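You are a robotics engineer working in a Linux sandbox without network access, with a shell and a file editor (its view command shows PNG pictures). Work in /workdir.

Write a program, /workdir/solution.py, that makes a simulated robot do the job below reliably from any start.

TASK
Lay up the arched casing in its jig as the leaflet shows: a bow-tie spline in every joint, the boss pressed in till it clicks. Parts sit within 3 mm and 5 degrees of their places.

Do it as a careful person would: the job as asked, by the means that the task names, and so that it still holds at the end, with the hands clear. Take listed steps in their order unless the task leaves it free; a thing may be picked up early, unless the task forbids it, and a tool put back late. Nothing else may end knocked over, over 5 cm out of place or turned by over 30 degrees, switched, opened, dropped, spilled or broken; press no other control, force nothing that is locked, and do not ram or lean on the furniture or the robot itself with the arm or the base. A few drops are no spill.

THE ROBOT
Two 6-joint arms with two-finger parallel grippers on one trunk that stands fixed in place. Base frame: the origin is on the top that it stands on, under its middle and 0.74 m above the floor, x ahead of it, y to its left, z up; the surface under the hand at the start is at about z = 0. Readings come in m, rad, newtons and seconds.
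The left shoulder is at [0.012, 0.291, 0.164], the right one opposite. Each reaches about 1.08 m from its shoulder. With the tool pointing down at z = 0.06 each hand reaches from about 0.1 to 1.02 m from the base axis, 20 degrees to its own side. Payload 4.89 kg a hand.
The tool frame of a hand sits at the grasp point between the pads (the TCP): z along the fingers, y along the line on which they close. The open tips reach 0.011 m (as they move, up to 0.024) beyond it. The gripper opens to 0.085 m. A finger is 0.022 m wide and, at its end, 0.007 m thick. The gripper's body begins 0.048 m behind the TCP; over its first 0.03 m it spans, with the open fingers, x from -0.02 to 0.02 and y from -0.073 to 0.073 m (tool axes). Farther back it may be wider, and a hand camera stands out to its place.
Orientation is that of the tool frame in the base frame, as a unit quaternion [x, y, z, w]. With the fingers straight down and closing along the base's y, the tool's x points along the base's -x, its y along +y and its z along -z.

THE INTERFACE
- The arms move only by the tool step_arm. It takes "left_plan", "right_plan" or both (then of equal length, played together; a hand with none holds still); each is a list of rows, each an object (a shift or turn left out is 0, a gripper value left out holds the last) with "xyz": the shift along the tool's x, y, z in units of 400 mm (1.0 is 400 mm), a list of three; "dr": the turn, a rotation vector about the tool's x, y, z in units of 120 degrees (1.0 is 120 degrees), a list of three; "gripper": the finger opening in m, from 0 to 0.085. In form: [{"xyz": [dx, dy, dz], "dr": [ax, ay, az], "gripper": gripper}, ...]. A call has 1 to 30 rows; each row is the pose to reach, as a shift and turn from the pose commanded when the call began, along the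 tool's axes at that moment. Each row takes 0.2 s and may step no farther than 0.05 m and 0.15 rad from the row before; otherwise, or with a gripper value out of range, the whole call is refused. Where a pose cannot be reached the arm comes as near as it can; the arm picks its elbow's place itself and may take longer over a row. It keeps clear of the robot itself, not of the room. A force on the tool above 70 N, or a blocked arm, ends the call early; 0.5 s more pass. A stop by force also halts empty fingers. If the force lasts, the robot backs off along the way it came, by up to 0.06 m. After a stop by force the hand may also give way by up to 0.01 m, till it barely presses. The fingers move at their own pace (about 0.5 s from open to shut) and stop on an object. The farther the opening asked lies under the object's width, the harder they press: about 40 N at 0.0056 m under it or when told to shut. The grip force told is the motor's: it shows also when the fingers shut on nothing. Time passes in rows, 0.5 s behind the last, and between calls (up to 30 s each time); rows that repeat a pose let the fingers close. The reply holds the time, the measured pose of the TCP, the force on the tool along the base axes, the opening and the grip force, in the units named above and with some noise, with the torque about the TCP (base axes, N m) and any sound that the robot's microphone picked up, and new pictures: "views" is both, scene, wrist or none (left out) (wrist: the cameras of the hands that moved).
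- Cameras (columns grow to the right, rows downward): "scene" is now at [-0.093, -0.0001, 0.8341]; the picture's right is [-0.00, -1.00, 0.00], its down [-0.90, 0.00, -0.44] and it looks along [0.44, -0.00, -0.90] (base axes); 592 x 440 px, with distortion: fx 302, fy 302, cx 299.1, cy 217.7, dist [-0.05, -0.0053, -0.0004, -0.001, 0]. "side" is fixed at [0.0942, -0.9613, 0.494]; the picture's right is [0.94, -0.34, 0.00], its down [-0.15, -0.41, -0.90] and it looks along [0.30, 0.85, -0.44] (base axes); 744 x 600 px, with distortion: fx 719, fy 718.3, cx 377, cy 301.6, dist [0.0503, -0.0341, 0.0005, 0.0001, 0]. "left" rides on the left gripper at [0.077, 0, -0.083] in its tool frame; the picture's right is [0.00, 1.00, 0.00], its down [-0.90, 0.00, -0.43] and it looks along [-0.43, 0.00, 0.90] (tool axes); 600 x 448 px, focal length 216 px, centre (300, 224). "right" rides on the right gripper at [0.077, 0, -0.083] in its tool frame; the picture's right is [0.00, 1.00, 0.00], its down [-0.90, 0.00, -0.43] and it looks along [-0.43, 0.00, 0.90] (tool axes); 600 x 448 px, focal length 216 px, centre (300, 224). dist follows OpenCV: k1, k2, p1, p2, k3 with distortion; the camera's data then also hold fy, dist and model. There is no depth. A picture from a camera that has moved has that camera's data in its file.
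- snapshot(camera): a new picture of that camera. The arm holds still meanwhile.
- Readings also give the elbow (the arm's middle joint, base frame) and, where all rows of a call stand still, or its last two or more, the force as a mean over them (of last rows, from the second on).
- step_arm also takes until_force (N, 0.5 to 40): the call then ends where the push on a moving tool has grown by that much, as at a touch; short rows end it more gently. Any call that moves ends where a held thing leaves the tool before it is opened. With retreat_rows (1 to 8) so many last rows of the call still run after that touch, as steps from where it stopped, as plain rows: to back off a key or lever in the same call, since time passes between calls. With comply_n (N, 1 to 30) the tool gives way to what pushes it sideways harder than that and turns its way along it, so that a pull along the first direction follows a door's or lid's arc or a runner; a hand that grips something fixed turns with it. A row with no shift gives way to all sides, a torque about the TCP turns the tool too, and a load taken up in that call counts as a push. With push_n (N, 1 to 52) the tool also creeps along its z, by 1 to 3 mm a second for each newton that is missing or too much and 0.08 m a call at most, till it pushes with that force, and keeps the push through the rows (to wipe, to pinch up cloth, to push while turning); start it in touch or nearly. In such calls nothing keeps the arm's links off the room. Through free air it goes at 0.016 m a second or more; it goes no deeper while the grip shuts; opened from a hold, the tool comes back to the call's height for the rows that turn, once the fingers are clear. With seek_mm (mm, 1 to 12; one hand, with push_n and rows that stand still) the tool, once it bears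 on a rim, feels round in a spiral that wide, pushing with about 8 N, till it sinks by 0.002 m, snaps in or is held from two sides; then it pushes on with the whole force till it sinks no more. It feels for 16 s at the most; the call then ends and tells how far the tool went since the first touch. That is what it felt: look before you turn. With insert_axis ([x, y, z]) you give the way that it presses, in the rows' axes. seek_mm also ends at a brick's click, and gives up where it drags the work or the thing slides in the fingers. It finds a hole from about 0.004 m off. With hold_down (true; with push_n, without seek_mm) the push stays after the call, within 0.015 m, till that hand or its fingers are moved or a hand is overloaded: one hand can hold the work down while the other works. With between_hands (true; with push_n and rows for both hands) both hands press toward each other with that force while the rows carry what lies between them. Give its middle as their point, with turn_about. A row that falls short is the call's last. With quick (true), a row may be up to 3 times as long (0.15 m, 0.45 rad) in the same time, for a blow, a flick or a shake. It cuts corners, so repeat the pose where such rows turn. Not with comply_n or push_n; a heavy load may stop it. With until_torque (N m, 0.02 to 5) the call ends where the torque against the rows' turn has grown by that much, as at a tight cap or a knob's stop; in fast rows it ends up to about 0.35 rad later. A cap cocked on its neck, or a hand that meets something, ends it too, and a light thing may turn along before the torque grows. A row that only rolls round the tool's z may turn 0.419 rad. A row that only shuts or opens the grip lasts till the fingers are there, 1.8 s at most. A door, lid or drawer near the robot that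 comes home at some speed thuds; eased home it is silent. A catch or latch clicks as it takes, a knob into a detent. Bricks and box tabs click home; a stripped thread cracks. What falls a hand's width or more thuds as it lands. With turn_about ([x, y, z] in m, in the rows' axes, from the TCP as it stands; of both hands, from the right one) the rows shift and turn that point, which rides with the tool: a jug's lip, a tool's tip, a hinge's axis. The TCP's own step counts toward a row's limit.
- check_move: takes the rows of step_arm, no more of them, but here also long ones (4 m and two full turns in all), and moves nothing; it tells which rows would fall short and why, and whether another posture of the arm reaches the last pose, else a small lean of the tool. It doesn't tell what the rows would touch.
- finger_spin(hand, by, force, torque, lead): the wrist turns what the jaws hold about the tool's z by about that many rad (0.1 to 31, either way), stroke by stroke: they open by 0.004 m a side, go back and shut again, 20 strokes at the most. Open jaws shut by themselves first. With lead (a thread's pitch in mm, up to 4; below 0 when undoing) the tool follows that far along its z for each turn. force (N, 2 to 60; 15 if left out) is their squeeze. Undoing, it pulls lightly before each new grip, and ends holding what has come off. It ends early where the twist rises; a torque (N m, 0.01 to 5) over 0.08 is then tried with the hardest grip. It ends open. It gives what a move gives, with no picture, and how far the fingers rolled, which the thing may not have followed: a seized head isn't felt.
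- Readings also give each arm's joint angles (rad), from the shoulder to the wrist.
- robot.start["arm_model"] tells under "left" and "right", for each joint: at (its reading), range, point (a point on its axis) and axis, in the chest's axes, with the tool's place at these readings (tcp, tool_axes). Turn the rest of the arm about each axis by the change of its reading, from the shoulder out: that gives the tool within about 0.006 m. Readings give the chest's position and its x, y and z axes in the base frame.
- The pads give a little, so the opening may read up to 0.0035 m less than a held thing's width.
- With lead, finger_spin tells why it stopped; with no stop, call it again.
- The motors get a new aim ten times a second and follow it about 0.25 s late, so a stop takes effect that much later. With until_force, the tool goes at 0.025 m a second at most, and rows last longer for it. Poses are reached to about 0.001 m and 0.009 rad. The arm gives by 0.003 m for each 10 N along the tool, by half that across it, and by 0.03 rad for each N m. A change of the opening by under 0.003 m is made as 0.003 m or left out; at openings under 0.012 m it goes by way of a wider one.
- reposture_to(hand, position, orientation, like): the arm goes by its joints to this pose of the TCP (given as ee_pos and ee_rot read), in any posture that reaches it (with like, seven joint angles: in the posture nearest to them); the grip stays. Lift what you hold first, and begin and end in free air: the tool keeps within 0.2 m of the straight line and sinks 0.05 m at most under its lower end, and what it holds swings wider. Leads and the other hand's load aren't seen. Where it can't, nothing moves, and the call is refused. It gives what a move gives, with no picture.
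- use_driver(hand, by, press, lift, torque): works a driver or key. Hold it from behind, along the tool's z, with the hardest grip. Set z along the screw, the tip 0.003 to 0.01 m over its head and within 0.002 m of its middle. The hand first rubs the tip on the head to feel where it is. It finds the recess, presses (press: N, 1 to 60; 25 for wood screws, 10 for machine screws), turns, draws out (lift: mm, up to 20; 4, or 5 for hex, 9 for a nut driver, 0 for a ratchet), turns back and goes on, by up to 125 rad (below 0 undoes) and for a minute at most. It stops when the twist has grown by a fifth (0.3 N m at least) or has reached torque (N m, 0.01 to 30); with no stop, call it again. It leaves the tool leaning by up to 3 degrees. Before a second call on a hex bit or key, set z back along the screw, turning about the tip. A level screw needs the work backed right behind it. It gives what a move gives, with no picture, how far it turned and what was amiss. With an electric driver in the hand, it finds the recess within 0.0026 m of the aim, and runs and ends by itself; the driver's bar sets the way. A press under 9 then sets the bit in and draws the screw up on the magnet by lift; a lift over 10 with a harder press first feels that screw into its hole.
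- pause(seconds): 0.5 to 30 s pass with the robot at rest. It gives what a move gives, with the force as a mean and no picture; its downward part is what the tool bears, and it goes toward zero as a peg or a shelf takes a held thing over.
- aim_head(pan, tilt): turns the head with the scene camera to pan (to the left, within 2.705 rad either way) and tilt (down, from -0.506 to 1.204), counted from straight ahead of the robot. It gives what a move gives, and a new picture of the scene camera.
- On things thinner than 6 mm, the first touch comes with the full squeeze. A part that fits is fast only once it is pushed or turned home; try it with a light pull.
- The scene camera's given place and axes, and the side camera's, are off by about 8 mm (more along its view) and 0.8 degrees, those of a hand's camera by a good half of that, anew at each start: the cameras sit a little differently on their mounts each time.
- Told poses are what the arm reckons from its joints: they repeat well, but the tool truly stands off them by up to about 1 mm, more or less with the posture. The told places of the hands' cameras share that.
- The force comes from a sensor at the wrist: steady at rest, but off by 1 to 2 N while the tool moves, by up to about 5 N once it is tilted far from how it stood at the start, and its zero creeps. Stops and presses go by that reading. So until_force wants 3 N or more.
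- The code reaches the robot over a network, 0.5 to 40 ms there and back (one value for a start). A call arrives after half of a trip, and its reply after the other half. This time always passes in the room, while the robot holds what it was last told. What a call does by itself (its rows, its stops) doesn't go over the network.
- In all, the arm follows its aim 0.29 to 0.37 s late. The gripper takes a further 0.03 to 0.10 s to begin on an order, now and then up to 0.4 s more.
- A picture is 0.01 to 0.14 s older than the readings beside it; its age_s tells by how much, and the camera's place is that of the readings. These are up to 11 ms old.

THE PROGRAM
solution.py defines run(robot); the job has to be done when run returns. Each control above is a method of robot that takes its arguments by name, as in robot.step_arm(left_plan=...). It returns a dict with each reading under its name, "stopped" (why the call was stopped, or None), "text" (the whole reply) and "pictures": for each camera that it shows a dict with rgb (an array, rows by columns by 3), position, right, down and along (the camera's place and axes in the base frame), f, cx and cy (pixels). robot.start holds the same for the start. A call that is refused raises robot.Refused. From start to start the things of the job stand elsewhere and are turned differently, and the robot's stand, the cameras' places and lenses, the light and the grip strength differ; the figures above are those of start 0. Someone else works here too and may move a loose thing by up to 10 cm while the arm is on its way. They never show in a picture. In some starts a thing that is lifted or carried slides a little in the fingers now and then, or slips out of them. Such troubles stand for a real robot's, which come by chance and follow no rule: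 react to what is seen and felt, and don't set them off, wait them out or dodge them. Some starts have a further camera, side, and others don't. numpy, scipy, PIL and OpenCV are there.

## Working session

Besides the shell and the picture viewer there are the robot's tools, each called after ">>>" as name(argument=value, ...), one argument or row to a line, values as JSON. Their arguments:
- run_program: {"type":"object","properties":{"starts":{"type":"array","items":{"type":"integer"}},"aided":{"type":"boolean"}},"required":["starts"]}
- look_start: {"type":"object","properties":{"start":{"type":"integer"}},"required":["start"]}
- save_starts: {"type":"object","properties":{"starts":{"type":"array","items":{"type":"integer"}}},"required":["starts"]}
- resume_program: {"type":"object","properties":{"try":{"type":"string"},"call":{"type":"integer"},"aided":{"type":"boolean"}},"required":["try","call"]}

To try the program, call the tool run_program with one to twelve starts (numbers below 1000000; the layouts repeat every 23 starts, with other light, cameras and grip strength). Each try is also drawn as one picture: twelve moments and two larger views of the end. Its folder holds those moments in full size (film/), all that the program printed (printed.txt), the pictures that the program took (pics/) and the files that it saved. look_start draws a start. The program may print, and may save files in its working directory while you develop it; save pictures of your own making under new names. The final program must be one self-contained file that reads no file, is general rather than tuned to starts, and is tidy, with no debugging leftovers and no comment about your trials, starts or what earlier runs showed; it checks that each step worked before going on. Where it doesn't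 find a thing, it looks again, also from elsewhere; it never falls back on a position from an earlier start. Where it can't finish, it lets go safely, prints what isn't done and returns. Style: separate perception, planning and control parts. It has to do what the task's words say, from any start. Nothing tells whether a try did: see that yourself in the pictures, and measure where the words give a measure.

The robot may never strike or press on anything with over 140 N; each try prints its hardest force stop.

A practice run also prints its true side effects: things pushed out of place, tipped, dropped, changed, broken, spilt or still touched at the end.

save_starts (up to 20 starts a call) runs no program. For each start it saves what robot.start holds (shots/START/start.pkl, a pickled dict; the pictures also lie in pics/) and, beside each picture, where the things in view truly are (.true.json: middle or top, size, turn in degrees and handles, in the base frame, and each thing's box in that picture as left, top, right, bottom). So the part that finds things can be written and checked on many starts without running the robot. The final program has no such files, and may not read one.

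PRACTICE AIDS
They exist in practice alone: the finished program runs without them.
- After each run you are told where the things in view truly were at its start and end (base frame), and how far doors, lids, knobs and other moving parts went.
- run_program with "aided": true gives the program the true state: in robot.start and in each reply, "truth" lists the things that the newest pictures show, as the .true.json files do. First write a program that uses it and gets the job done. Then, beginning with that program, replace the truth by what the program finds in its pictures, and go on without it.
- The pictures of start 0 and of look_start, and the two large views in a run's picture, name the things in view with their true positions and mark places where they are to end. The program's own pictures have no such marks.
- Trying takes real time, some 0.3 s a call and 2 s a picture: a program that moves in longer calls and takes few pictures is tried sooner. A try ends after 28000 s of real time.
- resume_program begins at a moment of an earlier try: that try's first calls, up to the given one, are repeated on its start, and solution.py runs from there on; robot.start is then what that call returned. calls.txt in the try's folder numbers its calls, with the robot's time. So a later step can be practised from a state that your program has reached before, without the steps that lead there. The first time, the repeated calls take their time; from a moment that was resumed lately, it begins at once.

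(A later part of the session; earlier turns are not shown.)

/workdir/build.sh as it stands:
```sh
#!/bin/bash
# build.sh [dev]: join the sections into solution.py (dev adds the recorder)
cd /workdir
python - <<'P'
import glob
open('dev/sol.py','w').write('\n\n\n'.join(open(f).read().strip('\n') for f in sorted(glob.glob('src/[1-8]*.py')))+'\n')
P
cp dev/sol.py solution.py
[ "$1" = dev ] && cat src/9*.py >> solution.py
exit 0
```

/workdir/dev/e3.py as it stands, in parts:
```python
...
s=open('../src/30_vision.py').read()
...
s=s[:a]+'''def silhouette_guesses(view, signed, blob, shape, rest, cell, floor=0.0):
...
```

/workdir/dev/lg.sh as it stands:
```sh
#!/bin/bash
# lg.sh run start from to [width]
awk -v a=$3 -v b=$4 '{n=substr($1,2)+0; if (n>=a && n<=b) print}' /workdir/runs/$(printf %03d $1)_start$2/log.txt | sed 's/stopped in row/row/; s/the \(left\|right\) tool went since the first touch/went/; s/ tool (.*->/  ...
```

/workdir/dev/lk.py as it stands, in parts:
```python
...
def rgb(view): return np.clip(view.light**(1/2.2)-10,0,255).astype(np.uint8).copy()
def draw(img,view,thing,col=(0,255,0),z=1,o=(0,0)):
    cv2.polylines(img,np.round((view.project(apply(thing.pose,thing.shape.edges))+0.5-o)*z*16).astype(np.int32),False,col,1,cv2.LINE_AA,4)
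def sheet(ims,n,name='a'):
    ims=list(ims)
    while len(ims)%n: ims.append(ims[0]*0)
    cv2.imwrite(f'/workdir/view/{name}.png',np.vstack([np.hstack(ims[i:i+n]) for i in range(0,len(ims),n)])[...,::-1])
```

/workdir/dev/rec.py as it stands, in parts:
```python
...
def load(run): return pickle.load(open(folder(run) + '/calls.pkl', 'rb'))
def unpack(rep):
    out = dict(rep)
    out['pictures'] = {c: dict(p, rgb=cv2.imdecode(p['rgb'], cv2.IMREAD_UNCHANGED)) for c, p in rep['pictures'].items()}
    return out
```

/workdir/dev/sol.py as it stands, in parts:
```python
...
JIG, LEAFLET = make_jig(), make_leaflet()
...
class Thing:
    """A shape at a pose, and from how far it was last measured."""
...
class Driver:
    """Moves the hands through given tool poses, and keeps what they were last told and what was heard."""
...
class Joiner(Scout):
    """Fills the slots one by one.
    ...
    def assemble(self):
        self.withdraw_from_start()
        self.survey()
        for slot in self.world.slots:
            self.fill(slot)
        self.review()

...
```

View /workdir/runs/019_start90/film.png

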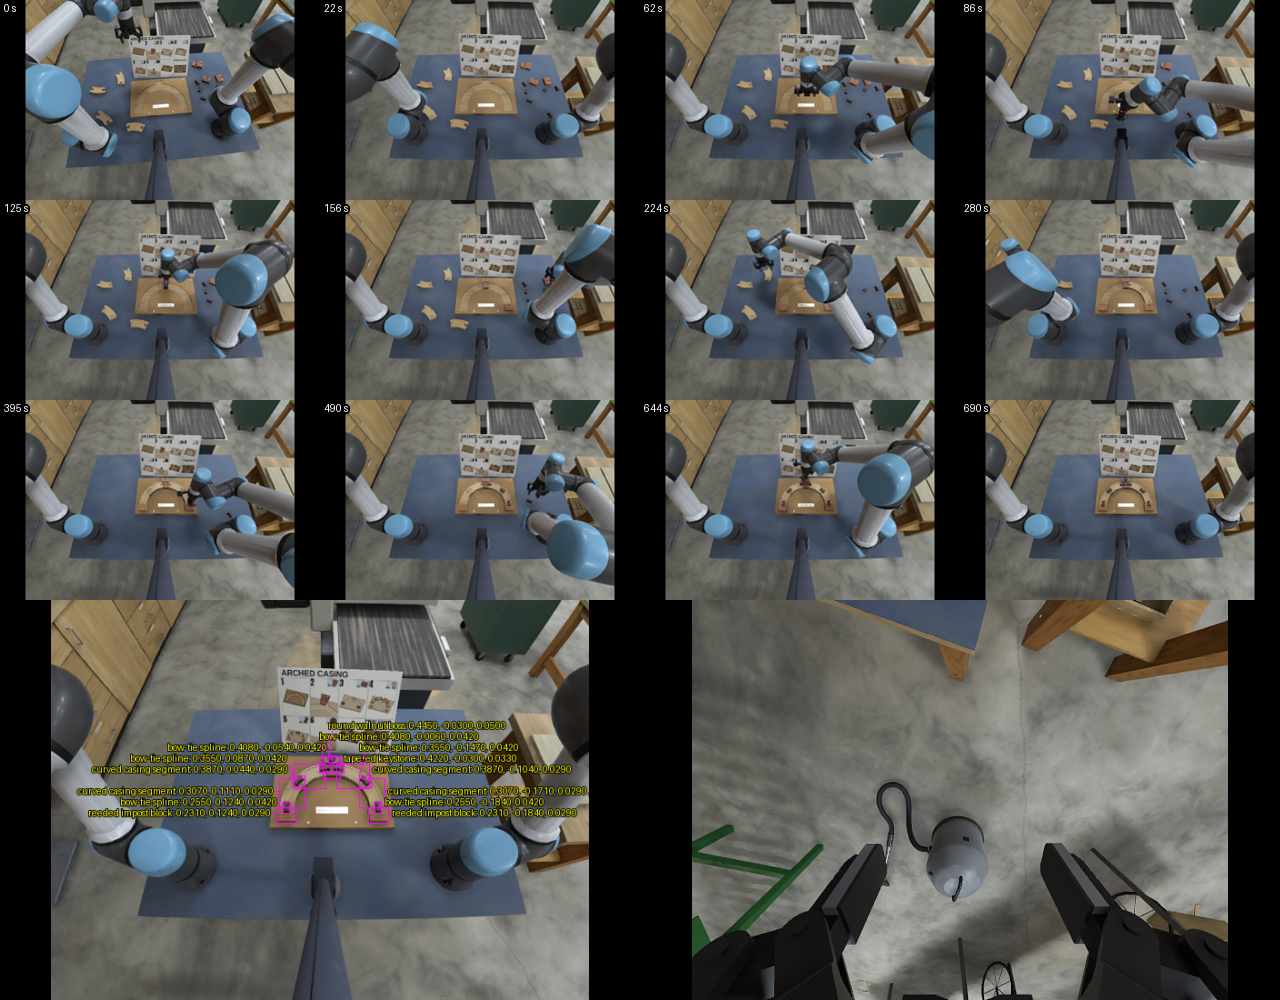

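```bash
cd /workdir/dev && echo 82; ./lg.sh 19 82 70 100 230; echo 89; ./lg.sh 19 89 128 160 230; echo 90; ./lg.sh 19 90 72 130 230
```

```text
82
#72 inspect right impost [-0.2 0.5 -0.2]mm [-0.3 0.1 -0.2]deg True
#72 == left impost t=137.1
#72 SEAT impost (234.1,-441.0,0.0 yaw1.5 tilt0.0) left w0.048 cost 1.2 lean 10 -> (231.8,74.0,18.0 yaw-90.0 tilt0.0)
#80 look left 12 known, lacking [] strays 0
#80 SETBACK there is no room for the fingers
#80 SEAT impost (234.6,-441.7,-0.0 yaw1.6 tilt0.0) left w0.06 cost 5.1 lean 10 -> (231.8,74.0,18.0 yaw-90.0 tilt0.0)
#83 look left 12 known, lacking [] strays 0
#85 step_arm {'until_force': 8} ['row 2 (left hand): TOUCH'] [0.2341, -0.4381, 0.0408] [-1.0, 0.5, 0.4] 0.0664
#87 look left 12 known, lacking [] strays 0
#87 SETBACK the fingers met something
#87 SEAT impost (282.4,-416.5,-0.0 yaw5.0 tilt0.0) left w0.06 cost 0.0 lean 0 -> (231.8,74.0,18.0 yaw-90.0 tilt0.0)
#90 look left 12 known, lacking [] strays 0
#97 hold [ 0. 0.1 -0. ]mm [-0.1 0. 0.1]deg
#97 goal [-0.1 -0.4 -0.3]mm [0. 0.1 0.1]deg
#100 step_arm {'until_force': 10} ['row 4 (left hand): TOUCH'] [0.2315, 0.0739, 0.0458] [0.3, 0.3, 0.7] 0.0599
#100 insert True [0.1 0.3 0.6]mm [-0. -0.2 0. ]deg
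89
#128 inspect upper right segment [ 0.2 -0.2 -0.4]mm [ 0.1 0.3 -0.1]deg True
#128 == lower left segment t=210.8
#128 SEAT segment (267.7,434.9,-0.0 yaw155.2 tilt0.0) right w0.0525 cost 0.0 lean 0 -> (308.6,214.4,18.0 yaw-20.1 tilt0.0)
#132 look right 9 known, lacking [] strays 0
#138 look right 9 known, lacking [] strays 0
#138 SETBACK the fingers did not shut on the part
#138 SEAT segment (236.8,354.8,-0.0 yaw159.1 tilt0.0) right w0.0525 cost 0.0 lean 0 -> (308.6,214.4,18.0 yaw-20.1 tilt0.0)
#141 look right 9 known, lacking [] strays 0
#149 hold [-1.9 -0.3 -1.5]mm [-0.1 0.1 0.3]deg
#149 goal [-0.3 0.5 0.1]mm [-0.1 -0. 0.2]deg
#153 insert True [ 0.1 -0.4 -0.4]mm [ 0.2 0.1 -0. ]deg
#156 inspect lower left segment [-0.3 -0.1 -0.3]mm [0.1 0.3 0.2]deg True
#156 == upper left segment t=252.3
#156 SEAT segment (597.2,416.1,-0.0 yaw-139.2 tilt0.0) left w0.0525 cost 0.0 lean 0 -> (389.8,145.4,18.0 yaw-60.6 tilt0.0)
90
#74 inspect right impost [-0.3 -0.5 -0.1]mm [ 0.1 0.1 -0. ]deg True
#74 == left impost t=148.4
#74 SEAT impost (453.2,-507.4,-0.0 yaw-173.3 tilt0.0) right w0.06 cost 0.0 lean 0 -> (232.1,124.3,18.0 yaw-90.1 tilt0.0)
#77 look right 12 known, lacking [] strays 0
#81 step_arm {} ['row 5 (right hand): the held thing left the tool'] [0.4524, -0.5077, 0.0858] [0.3, -0.6, -0.5] 0.0
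#82 SETBACK a part slipped out of the fingers
#82 FIND MISSING ['impost'] [ 0.5 -0.5 0.1]
#84 look right 12 known, lacking [] strays 0
#84 SEAT impost (446.1,-513.5,-0.0 yaw-177.1 tilt0.0) right w0.06 cost 0.0 lean 0 -> (232.1,124.3,18.0 yaw-90.1 tilt0.0)
#87 look right 12 known, lacking [] strays 0
#95 hold [ 0.1 -0.2 -6.6]mm [-0. -0.4 -0.1]deg
#95 goal [ 0.4 0.1 -0.5]mm [-0. 0. -0.]deg
#100 insert True [-0.2 -0.1 0.4]mm [ 0. -0.1 0.3]deg
#103 inspect left impost [-0.4 0.2 -0.2]mm [ 0. 0. -0.1]deg True
#103 == lower right segment t=189.1
#103 SEAT segment (125.6,147.4,0.0 yaw-97.5 tilt0.0) right w0.0525 cost 0.0 lean 0 -> (309.1,-174.2,18.0 yaw-159.8 tilt0.0)
#106 look right 11 known, lacking [] strays 0
#113 hold [-0. -0.1 -0.1]mm [ 0.1 0.2 -0. ]deg
#113 goal [ 0.1 -0. 0.2]mm [-0.1 0. -0.1]deg
#118 insert True [0.5 0.1 0.1]mm [0.1 0.1 0.1]deg
#121 inspect lower right segment [ 0.4 -0.4 -0.3]mm [-0.1 -0.1 -0.1]deg True
#121 == upper right segment t=214.3
#121 SEAT segment (515.5,262.0,-0.0 yaw-165.7 tilt0.0) right w0.0525 cost 0.0 lean 0 -> (390.2,-105.1,18.0 yaw-119.3 tilt0.0)
#125 look right 10 known, lacking [] strays 0
```

```bash
cd /workdir && cat sab.sh && ./sab.sh 0.22 && grep -n "^_SABOTAGE" solution.py
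```

```text
#!/bin/bash
cd /workdir; ./build.sh dev; sed -i "s/^_SABOTAGE = 0$/_SABOTAGE = $1/" solution.py; grep -n "^_SABOTAGE" solution.py; date
2151:_SABOTAGE = 0.22
2151:_SABOTAGE = 0.22
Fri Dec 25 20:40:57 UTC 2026
```

>>> run_program(
  starts=[34,35,36,38,39,41,43,46],
  aided=true,
)

```text
start 34: the program ran to its end; ended at 783 s after 407 calls; force stops 0; side effects: none; picture: runs/020_start34/film.png
truly, at the start (base frame, m): tapered keystone middle [0.434, -0.467, 0.015], turned -150.0 degrees; reeded impost block middle [0.652, -0.363, 0.011], turned -67.0 degrees; reeded impost block middle [0.323, -0.557, 0.011], turned 47.0 degrees; curved casing segment middle [0.149, 0.178, 0.011], turned 66.0 degrees; curved casing segment middle [0.189, 0.362, 0.011], turned -87.0 degrees; curved casing segment middle [0.421, 0.277, 0.011], turned 176.0 degrees; curved casing segment middle [0.454, 0.454, 0.011], turned 47.0 degrees; bow-tie spline middle [0.39, -0.324, 0.012], turned 120.0 degrees; bow-tie spline middle [0.132, -0.008, 0.012], turned 113.0 degrees; bow-tie spline middle [0.524, -0.317, 0.012], turned -130.0 degrees; bow-tie spline middle [0.357, -0.396, 0.012], turned 178.0 degrees; bow-tie spline middle [0.195, -0.501, 0.012], turned -122.0 degrees; bow-tie spline middle [0.27, -0.373, 0.012], turned 80.0 degrees; round walnut boss middle [0.176, -0.37, 0.01], turned -140.0 degrees; leaflet middle [0.615, -0.04, 0.133], turned -84.0 degrees
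truly, at the end (base frame, m): tapered keystone middle [0.422, -0.029, 0.033], turned -90.0 degrees; reeded impost block middle [0.232, -0.184, 0.029], turned -90.0 degrees; reeded impost block middle [0.232, 0.124, 0.029], turned -90.0 degrees; curved casing segment middle [0.308, 0.111, 0.029], turned -20.0 degrees; curved casing segment middle [0.387, 0.044, 0.029], turned -61.0 degrees; curved casing segment middle [0.308, -0.171, 0.029], turned -160.0 degrees; curved casing segment middle [0.387, -0.104, 0.029], turned -119.0 degrees; bow-tie spline middle [0.256, -0.185, 0.042], turned -90.0 degrees; bow-tie spline middle [0.256, 0.124, 0.042], turned 91.0 degrees; bow-tie spline middle [0.408, -0.054, 0.042], turned 170.0 degrees; bow-tie spline middle [0.356, -0.148, 0.042], turned 130.0 degrees; bow-tie spline middle [0.408, -0.005, 0.042], turned -171.0 degrees; bow-tie spline middle [0.356, 0.088, 0.042], turned 50.0 degrees; round walnut boss middle [0.445, -0.03, 0.05], turned 120.0 degrees
The casing is laid up, and the boss is home.
407 calls 689 s real 67 s cpu SAB; #67 slip; #78 slip; #143 there is no room for the fingers; SAB; #157 slip; SAB; #248 slip; SAB; #351 slip

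start 35: the program ran to its end; ended at 1128 s after 556 calls; force stops 0; side effects: none; picture: runs/020_start35/film.png
truly, at the start (base frame, m): tapered keystone middle [0.157, -0.262, 0.015], turned 131.0 degrees; reeded impost block middle [0.306, -0.563, 0.011], turned -65.0 degrees; reeded impost block middle [0.531, -0.392, 0.011], turned -84.0 degrees; curved casing segment middle [0.04, 0.169, 0.011], turned -172.0 degrees; curved casing segment middle [0.203, 0.33, 0.011], turned 76.0 degrees; curved casing segment middle [0.405, 0.267, 0.011], turned -31.0 degrees; curved casing segment middle [0.545, 0.37, 0.011], turned 102.0 degrees; bow-tie spline middle [0.273, -0.33, 0.012], turned 13.0 degrees; bow-tie spline middle [0.43, -0.313, 0.012], turned 135.0 degrees; bow-tie spline middle [0.624, -0.36, 0.012], turned -31.0 degrees; bow-tie spline middle [0.324, -0.405, 0.012], turned 57.0 degrees; bow-tie spline middle [0.26, -0.44, 0.012], turned 173.0 degrees; bow-tie spline middle [0.539, -0.257, 0.012], turned 122.0 degrees; round walnut boss middle [0.354, -0.312, 0.01], turned -62.0 degrees; leaflet middle [0.603, 0.005, 0.133], turned -89.0 degrees
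truly, at the end (base frame, m): tapered keystone middle [0.422, -0.03, 0.033], turned -90.0 degrees; reeded impost block middle [0.232, -0.184, 0.029], turned -90.0 degrees; reeded impost block middle [0.232, 0.124, 0.029], turned -90.0 degrees; curved casing segment middle [0.386, -0.104, 0.029], turned -119.0 degrees; curved casing segment middle [0.387, 0.043, 0.029], turned -60.0 degrees; curved casing segment middle [0.307, -0.171, 0.029], turned -160.0 degrees; curved casing segment middle [0.308, 0.111, 0.029], turned -20.0 degrees; bow-tie spline middle [0.255, 0.123, 0.042], turned -90.0 degrees; bow-tie spline middle [0.255, -0.184, 0.042], turned -90.0 degrees; bow-tie spline middle [0.356, 0.087, 0.042], turned -130.0 degrees; bow-tie spline middle [0.355, -0.148, 0.042], turned -50.0 degrees; bow-tie spline middle [0.408, -0.007, 0.042], turned 9.0 degrees; bow-tie spline middle [0.408, -0.054, 0.042], turned -10.0 degrees; round walnut boss middle [0.439, -0.092, 0.034], turned -149.0 degrees
Stopped: at the boss, no boss can be reached.
Not done: boss.
556 calls 1014 s real 154 s cpu SAB; #53 slip; SAB; #172 slip; #179 there is no room for the fingers; SAB; #269 slip; SAB; #284 slip; SAB; #313 slip; SAB; #371 slip; #384 a part is not where it was; #435 a part is not where it was; SAB; #444 slip; #490 the fingers did not shut on the part; #503 the fingers did not shut on the part; #506 there is no room for the fingers; #513 there is no room for the fingers; #515 no boss can be

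start 36: the program ran to its end; ended at 51 s after 19 calls; force stops 0; side effects: none; picture: runs/020_start36/film.png
truly, at the start (base frame, m): tapered keystone middle [0.347, -0.363, 0.015], turned 145.0 degrees; reeded impost block middle [0.234, -0.442, 0.011], turned 1.0 degrees; reeded impost block middle [0.617, -0.39, 0.011], turned -16.0 degrees; curved casing segment middle [0.276, 0.254, 0.011], turned 32.0 degrees; curved casing segment middle [0.205, 0.371, 0.011], turned -171.0 degrees; curved casing segment middle [0.443, 0.204, 0.011], turned -10.0 degrees; curved casing segment middle [0.452, 0.328, 0.011], turned -9.0 degrees; bow-tie spline middle [0.114, -0.165, 0.012], turned -100.0 degrees; bow-tie spline middle [0.26, -0.506, 0.012], turned -12.0 degrees; bow-tie spline middle [0.177, -0.354, 0.012], turned 76.0 degrees; bow-tie spline middle [0.433, -0.414, 0.012], turned -165.0 degrees; bow-tie spline middle [0.349, -0.576, 0.012], turned 126.0 degrees; bow-tie spline middle [0.233, -0.358, 0.012], turned 85.0 degrees; round walnut boss middle [0.137, -0.564, 0.01], turned 175.0 degrees; glued panel middle [0.4, -0.93, 0.07], turned 0.0 degrees; leaflet middle [0.622, -0.066, 0.133], turned -90.0 degrees
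truly, at the end (base frame, m): tapered keystone middle [0.347, -0.363, 0.015], turned 145.0 degrees; reeded impost block middle [0.234, -0.442, 0.011], turned 1.0 degrees; reeded impost block middle [0.617, -0.39, 0.011], turned -16.0 degrees; curved casing segment middle [0.276, 0.254, 0.011], turned 32.0 degrees; curved casing segment middle [0.205, 0.371, 0.011], turned -171.0 degrees; curved casing segment middle [0.443, 0.204, 0.011], turned -10.0 degrees; curved casing segment middle [0.452, 0.328, 0.011], turned -9.0 degrees; bow-tie spline middle [0.114, -0.165, 0.012], turned -100.0 degrees; bow-tie spline middle [0.26, -0.506, 0.012], turned -12.0 degrees; bow-tie spline middle [0.177, -0.354, 0.012], turned 76.0 degrees; bow-tie spline middle [0.433, -0.414, 0.012], turned -165.0 degrees; bow-tie spline middle [0.349, -0.576, 0.012], turned 126.0 degrees; bow-tie spline middle [0.233, -0.358, 0.012], turned 85.0 degrees
Stopped: the left hand's camera does not make out the jig.
Not done: keystone, right impost, left impost, lower right segment, upper right segment, lower left segment, upper left segment, bottom right spline, middle right spline, top right spline, bottom left spline, middle left spline, top left spline, boss.
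19 calls 37 s real 1 s cpu

start 38: the program ran to its end; ended at 986 s after 494 calls; force stops 0; side effects: none; picture: runs/020_start38/film.png
truly, at the start (base frame, m): tapered keystone middle [0.136, -0.252, 0.015], turned -85.0 degrees; reeded impost block middle [0.539, -0.35, 0.011], turned -70.0 degrees; reeded impost block middle [0.296, -0.266, 0.011], turned -102.0 degrees; curved casing segment middle [0.238, 0.335, 0.011], turned 18.0 degrees; curved casing segment middle [0.35, 0.514, 0.011], turned -146.0 degrees; curved casing segment middle [0.401, 0.297, 0.011], turned -4.0 degrees; curved casing segment middle [0.581, 0.39, 0.011], turned 115.0 degrees; bow-tie spline middle [0.229, -0.498, 0.012], turned -81.0 degrees; bow-tie spline middle [0.371, -0.528, 0.012], turned 93.0 degrees; bow-tie spline middle [0.385, -0.328, 0.012], turned -37.0 degrees; bow-tie spline middle [0.417, -0.209, 0.012], turned -127.0 degrees; bow-tie spline middle [0.31, -0.423, 0.012], turned -21.0 degrees; bow-tie spline middle [0.468, -0.325, 0.012], turned -139.0 degrees; round walnut boss middle [0.428, -0.501, 0.01], turned 88.0 degrees; leaflet middle [0.628, 0.021, 0.133], turned -92.0 degrees
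truly, at the end (base frame, m): tapered keystone middle [0.422, 0.021, 0.033], turned -90.0 degrees; reeded impost block middle [0.231, 0.174, 0.029], turned -90.0 degrees; reeded impost block middle [0.232, -0.134, 0.029], turned -90.0 degrees; curved casing segment middle [0.387, 0.094, 0.029], turned -60.0 degrees; curved casing segment middle [0.307, 0.161, 0.029], turned -20.0 degrees; curved casing segment middle [0.308, -0.121, 0.029], turned -159.0 degrees; curved casing segment middle [0.387, -0.053, 0.029], turned -119.0 degrees; bow-tie spline middle [0.409, 0.045, 0.042], turned 9.0 degrees; bow-tie spline middle [0.408, -0.004, 0.042], turned -9.0 degrees; bow-tie spline middle [0.357, -0.097, 0.042], turned 130.0 degrees; bow-tie spline middle [0.356, 0.137, 0.042], turned -130.0 degrees; bow-tie spline middle [0.255, 0.174, 0.042], turned -90.0 degrees; bow-tie spline middle [0.256, -0.134, 0.042], turned 89.0 degrees; round walnut boss middle [0.489, 0.098, 0.011], turned 38.0 degrees
Stopped: at the boss, no boss can be reached.
Not done: boss.
494 calls 883 s real 120 s cpu SAB; #102 slip; #181 slip; #190 there is no room for the fingers; SAB; #200 slip; #244 the fingers did not shut on the part; SAB; #349 slip; SAB; #382 slip; SAB; #449 slip; #453 no boss can be reached; #455 no boss can be reached; #457 no boss can be reached; #459 no boss can be reached; #461 no boss can be reached; #463 no boss can be reached; #465 no boss can be reached; #467 no boss can be reac

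start 39: the program ran to its end; ended at 1180 s after 600 calls; force stops 0; side effects: none; picture: runs/020_start39/film.png
truly, at the start (base frame, m): tapered keystone middle [0.343, -0.471, 0.015], turned 104.0 degrees; reeded impost block middle [0.383, -0.238, 0.011], turned 54.0 degrees; reeded impost block middle [0.621, -0.238, 0.011], turned 70.0 degrees; curved casing segment middle [0.206, 0.374, 0.011], turned 1.0 degrees; curved casing segment middle [0.235, 0.544, 0.011], turned 138.0 degrees; curved casing segment middle [0.482, 0.371, 0.011], turned -130.0 degrees; curved casing segment middle [0.455, 0.524, 0.011], turned -114.0 degrees; bow-tie spline middle [0.248, -0.238, 0.012], turned 37.0 degrees; bow-tie spline middle [0.116, -0.298, 0.012], turned 153.0 degrees; bow-tie spline middle [0.478, -0.301, 0.012], turned 82.0 degrees; bow-tie spline middle [0.125, 0.006, 0.012], turned -154.0 degrees; bow-tie spline middle [0.279, -0.348, 0.012], turned 180.0 degrees; bow-tie spline middle [0.45, -0.42, 0.012], turned 105.0 degrees; round walnut boss middle [0.364, -0.321, 0.01], turned -54.0 degrees; leaflet middle [0.606, 0.057, 0.133], turned -94.0 degrees
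truly, at the end (base frame, m): tapered keystone middle [0.422, 0.07, 0.033], turned -90.0 degrees; reeded impost block middle [0.231, -0.084, 0.029], turned -90.0 degrees; reeded impost block middle [0.232, 0.224, 0.029], turned -90.0 degrees; curved casing segment middle [0.308, -0.071, 0.029], turned -159.0 degrees; curved casing segment middle [0.387, 0.144, 0.029], turned -61.0 degrees; curved casing segment middle [0.387, -0.003, 0.029], turned -120.0 degrees; curved casing segment middle [0.307, 0.211, 0.029], turned -20.0 degrees; bow-tie spline middle [0.256, -0.084, 0.042], turned -90.0 degrees; bow-tie spline middle [0.256, 0.224, 0.042], turned 90.0 degrees; bow-tie spline middle [0.356, 0.187, 0.042], turned 49.0 degrees; bow-tie spline middle [0.408, 0.046, 0.042], turned 171.0 degrees; bow-tie spline middle [0.356, -0.047, 0.042], turned -50.0 degrees; bow-tie spline middle [0.408, 0.094, 0.042], turned 9.0 degrees; round walnut boss middle [0.429, -0.156, 0.011], turned -114.0 degrees
Stopped: at the boss, the fingers did not shut on the part.
Not done: boss.
600 calls 1076 s real 205 s cpu #82 the fingers did not shut on the part; #91 slip; SAB; #139 slip; #175 slip; #209 slip; #252 there is no room for the fingers; SAB; #277 slip; SAB; #310 slip; SAB; #342 slip; SAB; #407 slip; #415 there is no room for the fingers; SAB; #508 slip; SAB; #546 slip; #556 a part is not where it was; #558 no boss can be reached; #560 no boss can be reached; #562 no boss can be reached; #564 no boss can

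start 41: the program ran to its end; ended at 773 s after 421 calls; force stops 0; side effects: none; picture: runs/020_start41/film.png
truly, at the start (base frame, m): tapered keystone middle [0.547, -0.431, 0.015], turned 137.0 degrees; reeded impost block middle [0.391, -0.643, 0.011], turned 174.0 degrees; reeded impost block middle [0.485, -0.597, 0.011], turned 4.0 degrees; curved casing segment middle [0.258, 0.189, 0.011], turned -58.0 degrees; curved casing segment middle [0.118, 0.177, 0.011], turned 43.0 degrees; curved casing segment middle [0.398, 0.158, 0.011], turned 0.0 degrees; curved casing segment middle [0.384, 0.349, 0.011], turned -61.0 degrees; bow-tie spline middle [0.142, -0.151, 0.012], turned -120.0 degrees; bow-tie spline middle [0.234, -0.476, 0.012], turned -131.0 degrees; bow-tie spline middle [0.285, -0.413, 0.012], turned 145.0 degrees; bow-tie spline middle [0.082, -0.229, 0.012], turned 136.0 degrees; bow-tie spline middle [0.391, -0.389, 0.012], turned 140.0 degrees; bow-tie spline middle [0.334, -0.503, 0.012], turned 152.0 degrees; round walnut boss middle [0.044, -0.567, 0.01], turned -7.0 degrees; leaflet middle [0.626, -0.023, 0.133], turned -88.0 degrees; glued panel middle [0.4, -0.98, 0.07], turned 0.0 degrees
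truly, at the end (base frame, m): tapered keystone middle [0.422, -0.13, 0.033], turned -90.0 degrees; reeded impost block middle [0.232, 0.024, 0.029], turned -90.0 degrees; reeded impost block middle [0.232, -0.284, 0.029], turned -90.0 degrees; curved casing segment middle [0.308, -0.271, 0.029], turned -160.0 degrees; curved casing segment middle [0.308, 0.011, 0.029], turned -20.0 degrees; curved casing segment middle [0.387, -0.204, 0.029], turned -120.0 degrees; curved casing segment middle [0.387, -0.057, 0.029], turned -60.0 degrees; bow-tie spline middle [0.256, -0.284, 0.042], turned 90.0 degrees; bow-tie spline middle [0.408, -0.104, 0.046], turned 9.0 degrees; bow-tie spline middle [0.256, 0.024, 0.042], turned 90.0 degrees; bow-tie spline middle [0.355, -0.013, 0.042], turned 49.0 degrees; bow-tie spline middle [0.356, -0.247, 0.042], turned -50.0 degrees; bow-tie spline middle [0.408, -0.155, 0.042], turned 171.0 degrees; round walnut boss middle [0.445, -0.13, 0.05], turned -61.0 degrees
The casing is laid up, and the boss is home.
421 calls 703 s real 85 s cpu SAB; #195 slip; SAB; #208 slip; SAB; #242 slip; SAB; #345 slip; #358 a part is not where it was; SAB; #383 slip

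start 43: the program ran to its end; ended at 1109 s after 560 calls; force stops 0; side effects: none; picture: runs/020_start43/film.png
truly, at the start (base frame, m): tapered keystone middle [0.575, -0.235, 0.015], turned -45.0 degrees; reeded impost block middle [0.45, -0.254, 0.011], turned 83.0 degrees; reeded impost block middle [0.413, -0.432, 0.011], turned 86.0 degrees; curved casing segment middle [0.084, 0.228, 0.011], turned -146.0 degrees; curved casing segment middle [0.271, 0.439, 0.011], turned 155.0 degrees; curved casing segment middle [0.426, 0.369, 0.011], turned 131.0 degrees; curved casing segment middle [0.595, 0.418, 0.011], turned -139.0 degrees; bow-tie spline middle [0.383, -0.186, 0.012], turned 137.0 degrees; bow-tie spline middle [0.57, -0.357, 0.012], turned -53.0 degrees; bow-tie spline middle [0.305, -0.288, 0.012], turned -64.0 degrees; bow-tie spline middle [0.447, -0.181, 0.012], turned -100.0 degrees; bow-tie spline middle [0.103, -0.102, 0.012], turned -111.0 degrees; bow-tie spline middle [0.318, -0.368, 0.012], turned 136.0 degrees; round walnut boss middle [0.244, -0.322, 0.01], turned -154.0 degrees; leaflet middle [0.63, 0.077, 0.133], turned -89.0 degrees
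truly, at the end (base frame, m): tapered keystone middle [0.422, 0.07, 0.033], turned -90.0 degrees; reeded impost block middle [0.231, -0.084, 0.029], turned -90.0 degrees; reeded impost block middle [0.231, 0.224, 0.029], turned -90.0 degrees; curved casing segment middle [0.308, -0.071, 0.029], turned -160.0 degrees; curved casing segment middle [0.307, 0.211, 0.029], turned -20.0 degrees; curved casing segment middle [0.387, -0.004, 0.029], turned -119.0 degrees; curved casing segment middle [0.387, 0.144, 0.029], turned -61.0 degrees; bow-tie spline middle [0.255, -0.084, 0.042], turned -90.0 degrees; bow-tie spline middle [0.355, 0.188, 0.042], turned -130.0 degrees; bow-tie spline middle [0.408, 0.045, 0.042], turned 170.0 degrees; bow-tie spline middle [0.356, -0.048, 0.042], turned 130.0 degrees; bow-tie spline middle [0.408, 0.094, 0.042], turned -171.0 degrees; bow-tie spline middle [0.255, 0.223, 0.042], turned 90.0 degrees; round walnut boss middle [0.445, 0.07, 0.05], turned 45.0 degrees
The casing is laid up, and the boss is home.
560 calls 998 s real 169 s cpu #80 slip; #85 a part is not where it was; SAB; #206 slip; SAB; #370 slip; SAB; #383 slip; SAB; #414 slip; #430 a part is not where it was; SAB; #458 slip; #463 a part is not where it was; SAB; #472 slip; #478 a part is not where it was; #482 there is no room for the fingers; SAB; #506 slip; #511 a part is not where it was

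start 46: the program ran to its end; ended at 3181 s after 1239 calls; force stops 0; side effects: none; picture: runs/020_start46/film.png
truly, at the start (base frame, m): tapered keystone middle [0.394, -0.335, 0.015], turned -139.0 degrees; reeded impost block middle [0.351, -0.441, 0.011], turned 156.0 degrees; reeded impost block middle [0.162, -0.324, 0.011], turned 111.0 degrees; curved casing segment middle [0.345, 0.271, 0.011], turned 92.0 degrees; curved casing segment middle [0.471, 0.465, 0.011], turned -11.0 degrees; curved casing segment middle [0.471, 0.293, 0.011], turned 173.0 degrees; curved casing segment middle [0.192, 0.336, 0.011], turned -93.0 degrees; bow-tie spline middle [0.143, -0.252, 0.012], turned 169.0 degrees; bow-tie spline middle [0.272, -0.307, 0.012], turned -74.0 degrees; bow-tie spline middle [0.476, -0.314, 0.012], turned -161.0 degrees; bow-tie spline middle [0.212, -0.44, 0.012], turned -169.0 degrees; bow-tie spline middle [0.45, -0.45, 0.012], turned 144.0 degrees; bow-tie spline middle [0.522, -0.493, 0.012], turned 175.0 degrees; round walnut boss middle [0.404, -0.531, 0.01], turned 137.0 degrees; glued panel middle [0.4, -0.88, 0.07], turned 0.0 degrees; leaflet middle [0.632, -0.045, 0.133], turned -89.0 degrees
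truly, at the end (base frame, m): tapered keystone middle [0.422, -0.029, 0.033], turned -90.0 degrees; reeded impost block middle [0.232, -0.184, 0.029], turned -90.0 degrees; reeded impost block middle [0.231, 0.124, 0.029], turned -90.0 degrees; curved casing segment middle [0.309, -0.171, 0.029], turned -160.0 degrees; curved casing segment middle [0.307, 0.111, 0.029], turned -20.0 degrees; curved casing segment middle [0.387, -0.103, 0.029], turned -119.0 degrees; curved casing segment middle [0.387, 0.044, 0.029], turned -60.0 degrees; bow-tie spline middle [0.256, 0.124, 0.042], turned 90.0 degrees; bow-tie spline middle [0.356, 0.087, 0.042], turned -130.0 degrees; bow-tie spline middle [0.257, -0.184, 0.042], turned -90.0 degrees; bow-tie spline middle [0.408, -0.006, 0.042], turned -171.0 degrees; bow-tie spline middle [0.356, -0.147, 0.042], turned -50.0 degrees; bow-tie spline middle [0.408, -0.054, 0.042], turned -9.0 degrees; round walnut boss middle [0.532, -0.158, 0.016], turned -157.0 degrees
Stopped: at the boss, no boss was found.
Not done: boss.
1239 calls 2426 s real 442 s cpu SAB; #97 slip; SAB; #190 slip; SAB; #238 slip; SAB; #341 slip; #355 the fingers did not shut on the part; #359 a part is not where it was; #366 a part is not where it was; #438 no boss was found; #501 no boss was found; #561 no boss was found; #631 no boss was found; #697 no boss was found; #764 no boss was found; #830 no boss was found; #895 no boss was found; #967 no boss was found; #1040 no bos
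```

```bash
cd /workdir/dev && cat ../runs/020_start36/log.txt | cut -c1-220; cat rec.py pic.py; grep -h "calibrate n" ../runs/01[69]_*/log.txt ../runs/020_*/log.txt | grep -v " n1 " | sed 's/.*support //' | sort | uniq -c | tr '\n' ' '
```

```text
#17 calibrate n5 [12.   0.8 12.7]mm [ 2.  -1.5 -2.5]deg jig (253.4,-81.8,0.0 yaw-87.1 tilt0.0) support 0.39
import pickle, cv2, numpy as np, glob
def folder(run):
    n, _, s = str(run).partition(':')
    return sorted(glob.glob(f'/workdir/runs/{int(n):03d}_' + (f'start{s}' if s else '*')))[0]
def load(run): return pickle.load(open(folder(run) + '/calls.pkl', 'rb'))
def unpack(rep):
    out = dict(rep)
    out['pictures'] = {c: dict(p, rgb=cv2.imdecode(p['rgb'], cv2.IMREAD_UNCHANGED)) for c, p in rep['pictures'].items()}
    return out
import sys; from rec import *
ims=[]
for a in sys.argv[1:]:
    run,k=a.rsplit('#',1); log=load(run)
    for c,p in unpack(log[int(k)][2])['pictures'].items(): ims.append(cv2.resize(p['rgb'][:,:,::-1],(600,448)))
ims+=[np.zeros_like(ims[0])]*(len(ims)%2 if len(ims)>1 else 0)
cv2.imwrite('/workdir/view/a.png', ims[0] if len(ims)==1 else np.vstack([np.hstack(ims[k:k+2]) for k in range(0,len(ims),2)]))
      1 0.39       4 0.76       3 0.77       9 0.78       9 0.79      17 0.80      14 0.81       6 0.82 
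```

```bash
cd /workdir/dev && ./lg.sh 20 41 335 425 200
```

```text
#338 look right 1 known, lacking [] strays 0
#343 SABOTAGE
#345 SETBACK a part slipped out of the fingers
#345 FIND MISSING ['boss'] [ 0.4 -0.1 0.1]
#347 look right 0 known, lacking ['boss'] strays 0
#349 look right 0 known, lacking ['boss'] strays 0
#349 on jig boss: False
#355 look right 1 known, lacking [] strays 0
#355 SEAT boss (287.6,-666.3,0.0 yaw22.5 tilt0.0) right w0.027 cost 0.0 lean 0 -> (444.6,-130.8,43.0 yaw-90.1 tilt0.0)
#358 look right 1 known, lacking [] strays 0
#358 SETBACK a part is not where it was
#358 SHIFT boss (287.4,-665.8,19.7 yaw146.4 tilt180.0) right w0.027 cost 30.7 lean 30 -> (330.8,-660.2,13.9 yaw-93.6 tilt90.0)
#362 look right 1 known, lacking [] strays 0
#366 set down at (330.8,-660.2,13.9 yaw-93.6 tilt90.0)
#370 step_arm {'until_force': 5} ['row 3 (right hand): TOUCH'] [0.3404, -0.6608, 0.0251] [0.2, -4.2, 1.1] 0.0272
#373 look right 1 known, lacking [] strays 0
#373 SHIFT boss (332.3,-661.0,13.9 yaw-94.2 tilt90.0) right w0.027 cost 14.8 lean 20 -> (358.0,-650.1,4.7 yaw-94.2 tilt46.0)
#377 look right 1 known, lacking [] strays 0
#381 set down at (358.0,-650.1,4.7 yaw-94.2 tilt46.0)
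#382 SABOTAGE
#383 SETBACK a part slipped out of the fingers
#383 FIND MISSING ['boss'] [ 0.4 -0.7 0.1]
#385 look right 1 known, lacking [] strays 0
#385 SEAT boss (446.4,-655.3,-0.0 yaw0.3 tilt0.0) right w0.027 cost 0.0 lean 0 -> (444.6,-130.8,43.0 yaw-90.1 tilt0.0)
#388 look right 1 known, lacking [] strays 0
#395 hold [-0.1 -0.2 -0. ]mm [-0. 0. 0.]deg
#395 goal [-0.2 0.6 0.5]mm [-0.1 -0.1 0. ]deg
#401 step_arm {'push_n': 12, 'seek_mm': 3} ['went: [-0.0013, -0.0004, -0.0054]', 'row 4 (right hand): SANK'] [0.445, -0.1301, 0.0719] [0.2, -0.5, 2.9] 0.0276
#401 insert True [ 0.1 -0.4 -2.7]mm [ 0.2 -0.1 -0.5]deg
#411 step_arm {'push_n': 35} ['heard: snap'] [0.4455, -0.1307, 0.0831] [-5.8, -3.9, 34.2] 0.0
#414 look right 0 known, lacking [] strays 0
#414 inspect keystone [-0.1 -0. -0.3]mm [ 0. -0.3 -0.2]deg True
#414 inspect upper right segment [ 0. -0.1 0.1]mm [-0.1 -0.2 -0.2]deg True
#414 inspect lower left segment [1.5 0.9 0.2]mm [-0.1 -0.4 -1.5]deg True
#414 inspect upper left segment [ 0.8 -0.3 0. ]mm [-0.1 0.4 -0.3]deg True
#414 inspect middle right spline [-0.2 -0.3 0. ]mm [0. 0. 0.1]deg True
#414 inspect top right spline [ 0.2 -0.6 0.1]mm [0.1 0. 0. ]deg True
#414 inspect middle left spline NONE False
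#414 inspect top left spline [0.8 0.9 0. ]mm [-0.1 0.1 -0.2]deg True
#414 inspect boss [0.1 0.7 0. ]mm [-0. 0.1 -0. ]deg True
#416 look right 0 known, lacking [] strays 0
#416 inspect right impost [-0.1 0.2 -0. ]mm [-0. 0. 1.]deg True
#416 inspect lower right segment [ 0.4 -0. -0. ]mm [-0.2 -0. 0. ]deg True
#416 inspect bottom right spline [0.3 0.4 0.1]mm [-0.1 0.1 -0.4]deg True
#418 look right 0 known, lacking [] strays 0
#418 inspect left impost [ 0.2 -0.2 -0.3]mm [ 0. -0.1 -0.7]deg True
#418 inspect bottom left spline [-0.6 0.5 -0.1]mm [-0. -0.1 1.4]deg True
#418 inspect middle left spline [ 0.2 0.6 -0.6]mm [ 0.1 -0. -0.1]deg True
```

```bash
cd /workdir/dev && grep -n -A12 "== top left spline" ../runs/020_start41/log.txt | cut -c1-260; grep -h "insert True" ../runs/0{12,13,14,15,16,17,19,20}_*/log.txt | python -c "
import sys,re,numpy as np
z=[float(re.findall(r'-?\d+\.?\d*',l.split('True')[1])[2]) for l in sys.stdin]
print(len(z),np.histogram(z,[-9,-3,-2,-1,0,0.5,1,1.5,2,2.5]))"; python pic.py '20:41#414' '20:41#418'
```

```text
122:#310 == top left spline t=561.2
123-#310 SEAT spline (233.3,-475.9,0.0 yaw48.4 tilt0.0) right w0.02 cost 7.2 lean 10 -> (408.2,-106.6,30.0 yaw-171.1 tilt0.0)
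124-#315   look right 2 known, lacking [] strays 0
125-#322   hold [ 0.3 -0.1  0.3]mm [-0.   0.1 -0.1]deg
126-#322   goal [0.3 0.5 0.1]mm [-0.2  0.   0. ]deg
127-#327     step_arm {'until_force': 10} ['stopped in row 5 (right hand): TOUCH'] [0.406, -0.0894, 0.0755] [-0.7, 1.4, -0.7] 0.02
128-#329     step_arm {'push_n': 12, 'seek_mm': 3} ['the right tool went since the first touch: [-0.0025, 0.0025, -0.0049]', 'stopped in row 4 (right hand): it sank and bears again, or is held from two sides'] [0.4031, -0.0865, 0.0668] [-0.3, 0.7, 1.9] 0.02
129-#329   insert True [-0.2  3.4 -1.2]mm [-0.8 -2.7  0.6]deg
130-#332   inspect top left spline [ 0.1  2.  -1.4]mm [-0.7 -2.5  0.2]deg False
131-#334   look right 1 known, lacking ['spline'] strays 0
132-#334   inspect top left spline [ 0.5 -0.8  0. ]mm [ 0.   0.  -0.1]deg True
133-#334 == boss t=608.2
134-#334 SEAT boss (44.4,-567.0,-0.0 yaw22.5 tilt0.0) right w0.027 cost 2.9 lean 20 -> (444.6,-130.8,43.0 yaw-90.1 tilt0.0)
825 (array([  1,   8,  37, 425, 241,  97,  11,   3,   2]), array([-9. , -3. , -2. , -1. ,  0. ,  0.5,  1. ,  1.5,  2. ,  2.5]))
```

```bash
cd /workdir/dev && ls ../runs/020_start41 | head; cat > t_crop.py <<'E'
"""t_crop.py name x,y,z half zoom run#call ...: crops of stored pictures round a point."""
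import sys; from rec import *
name,pt,half,zoom=sys.argv[1],np.array(eval(sys.argv[2])),int(sys.argv[3]),int(sys.argv[4]); ims=[]
for a in sys.argv[5:]:
    run,k=a.rsplit('#',1)
    for c,p in unpack(load(run)[int(k)][2])['pictures'].items():
        d=pt-np.array(p['position']); q=np.array([d@p['right'],d@p['down']])/(d@p['along'])*p['f']+[p['cx'],p['cy']]
        im=cv2.getRectSubPix(p['rgb'],(2*half,2*half),tuple(map(float,q))); ims.append(cv2.resize(im,None,fx=zoom,fy=zoom,interpolation=cv2.INTER_CUBIC))
n=min(len(ims),4)
while len(ims)%n: ims.append(ims[0]*0)
cv2.imwrite(f'/workdir/view/{name}.png',np.vstack([np.hstack(ims[i:i+n]) for i in range(0,len(ims),n)])[...,::-1])
E
python t_crop.py a 0.408,-0.11,0.05 50 4 '20:41#322' '20:41#332' '20:41#334' '20:41#414'; python - <<'E'
from rec import *
L=load('20:41')
for k in range(322,336):
    r=L[k][2]; print(k,L[k][0],r.get('right_ee_pos'),r.get('right_ft_force'),r.get('right_finger_gap'),[ (t['centre'],t.get('tilt'),t['yaw']) for t in r.get('truth',[]) if 'spline' in t['name'] and abs(t['centre'][1]+0.105)<0.02])
E
grep -c "insert " ../runs/01[69]_*/log.txt | awk -F: '{s+=$2} END{print s}'; grep -h "seek_mm" ../runs/01[69]_*/log.txt | wc -l
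```

```text
calls.pkl
calls.txt
film
film.png
log.txt
pics
printed.txt
solution.py
322 snapshot None None None [([0.408, -0.103, 0.102], 1, 8.0)]
323 step_arm [0.4063, -0.0905, 0.0927] [-0.7, 0.3, 0.8] 0.02 [([0.409, -0.108, 0.066], 0, 9.0)]
324 step_arm [0.4066, -0.0906, 0.0805] [-0.7, 0.4, 1.1] 0.02 [([0.41, -0.108, 0.054], 1, 9.0)]
325 step_arm [0.4054, -0.0895, 0.0804] [-0.3, 0.4, 0.6] 0.02 [([0.408, -0.107, 0.054], 0, 9.0)]
326 step_arm [0.4063, -0.0903, 0.0813] [-0.5, 0.2, 0.3] 0.02 [([0.409, -0.108, 0.055], 0, 9.0)]
327 step_arm [0.406, -0.0894, 0.0755] [-0.7, 1.4, -0.7] 0.02 [([0.409, -0.107, 0.051], 6, 9.0)]
328 step_arm [0.4055, -0.0889, 0.0716] [-2.2, 2.8, 5.6] 0.02 [([0.409, -0.106, 0.049], 10, 9.0)]
329 step_arm [0.4031, -0.0865, 0.0668] [-0.3, 0.7, 1.9] 0.02 [([0.407, -0.104, 0.046], 17, 9.0)]
330 step_arm [0.4031, -0.0865, 0.0667] [-0.2, 0.5, 0.5] 0.0328 [([0.407, -0.104, 0.046], 16, 9.0)]
331 step_arm [0.399, -0.0805, 0.126] [0.1, 0.0, 0.5] 0.0328 [([0.407, -0.104, 0.046], 16, 9.0)]
332 snapshot None None None [([0.407, -0.104, 0.046], 16, 9.0)]
333 step_arm [0.4673, -0.1371, 0.1253] [-0.5, -1.0, 0.1] 0.0853 [([0.407, -0.104, 0.046], 16, 9.0)]
334 snapshot None None None [([0.407, -0.104, 0.046], 16, 9.0)]
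335 step_arm [0.2448, -0.6407, 0.1047] [0.7, -0.6, 0.3] 0.04 [([0.407, -0.104, 0.046], 16, 9.0)]
329
62
```

View /workdir/view/a.png

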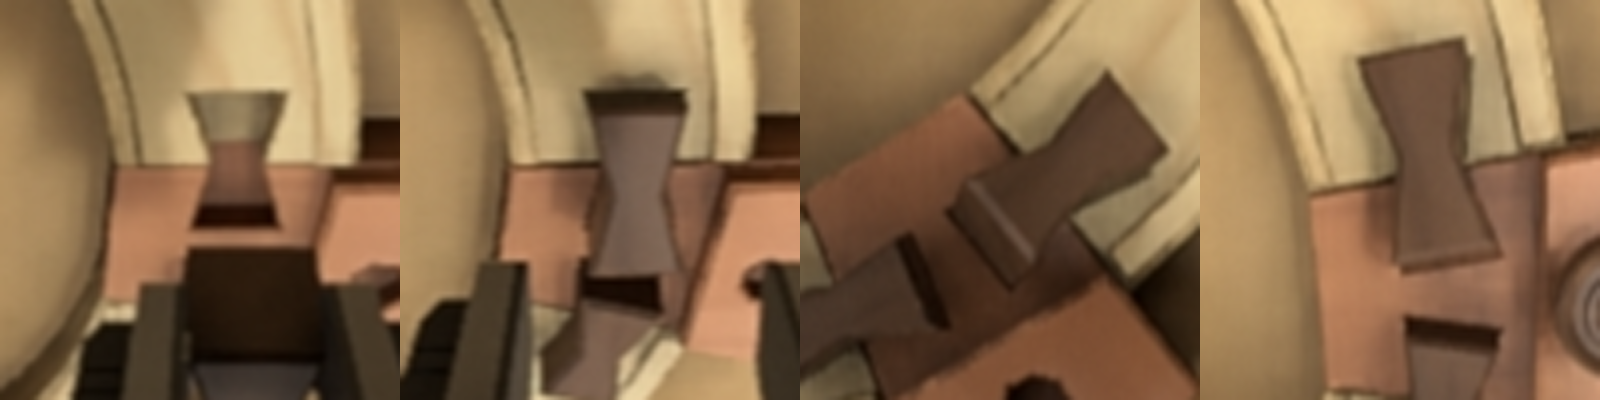

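```bash
cd /workdir/dev && cat replay.py; cat > t_cal2.py <<'E'
from lk import *
import sol
class Stop(Exception): pass
class Play:
    Refused=Stop
    def __init__(s,run): s.log=load(run); s.start=unpack(s.log[0][2]); s.k=0
    def __getattr__(s,name):
        def call(**kw):
            s.k+=1; assert s.log[s.k][0]==name,(s.k,name); return unpack(s.log[s.k][2])
        return call
def first_calib(run):
    got=[]; old=sol.calibrate
    def spy(views,mount,jig,sp,reaches): got.extend([views,jig.pose.copy()]); raise Stop
    sol.calibrate=spy
    try: j=Joiner(Driver(Play(run))); j.assemble()
    except Stop: pass
    sol.calibrate=old; return got
if __name__=='__main__':
    views,pose=first_calib(sys.argv[1]); print(pose[:3,3],np.degrees(np.arctan2(pose[1,0],pose[0,0])))
    ims=[]
    for v in views: im=rgb(v); draw(im,v,Thing(JIG,pose)); ims.append(im)
    sheet(ims,3)
E
python t_cal2.py 20:36
```

```text
"""Replay a recorded run through the code that made it (or the current one), collecting perception inputs."""
import sys, copy, types, glob, pickle
sys.path.insert(0, '/workdir/dev')
from rec import *
class End(BaseException): pass
class Fake:
    class Refused(Exception): pass
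    def __init__(s, log, upto=None): s.log, s.k, s.start, s.upto = log, 0, unpack(log[0][2]), upto or len(log) - 1
    def __getattr__(s, name):
        def call(**kw):
            s.k += 1
            if s.k > s.upto or s.log[s.k][0] != name: print('replay ends at', s.k); raise End
            return unpack(s.log[s.k][2])
        return call
def module(run, current=False, dev=False):
    d = folder(run)
    src = open('/workdir/dev/sol.py' if current else d + '/solution.py').read()
    whole = '_ARRANGE = [(' in src
    if not whole: src = src.split('# ---------------------------------------------------------------- development')[0]
    if dev and not whole: src += open('/workdir/src/90_dev.py').read()
    m = types.ModuleType('sol'); sys.modules['sol'] = m
    exec(compile(src, '/workdir/dev/sol.py' if current else d + '/solution.py', 'exec'), m.__dict__)
    if dev or whole: m._ECHO[0] = True
    if whole and not dev: m._say = lambda *a: None
    return m
def play(m, run, upto=None):
    f = Fake(load(run), upto); m.FAKE = f
    try: m.run(f)
    except End: pass
if __name__ == '__main__':
    play(module(sys.argv[1], 'cur' in sys.argv, True), sys.argv[1], int(sys.argv[2]) if sys.argv[2:] and sys.argv[2].isdigit() else None)
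[ 0.24156842 -0.06510432  0.        ] -89.43548495364179
```

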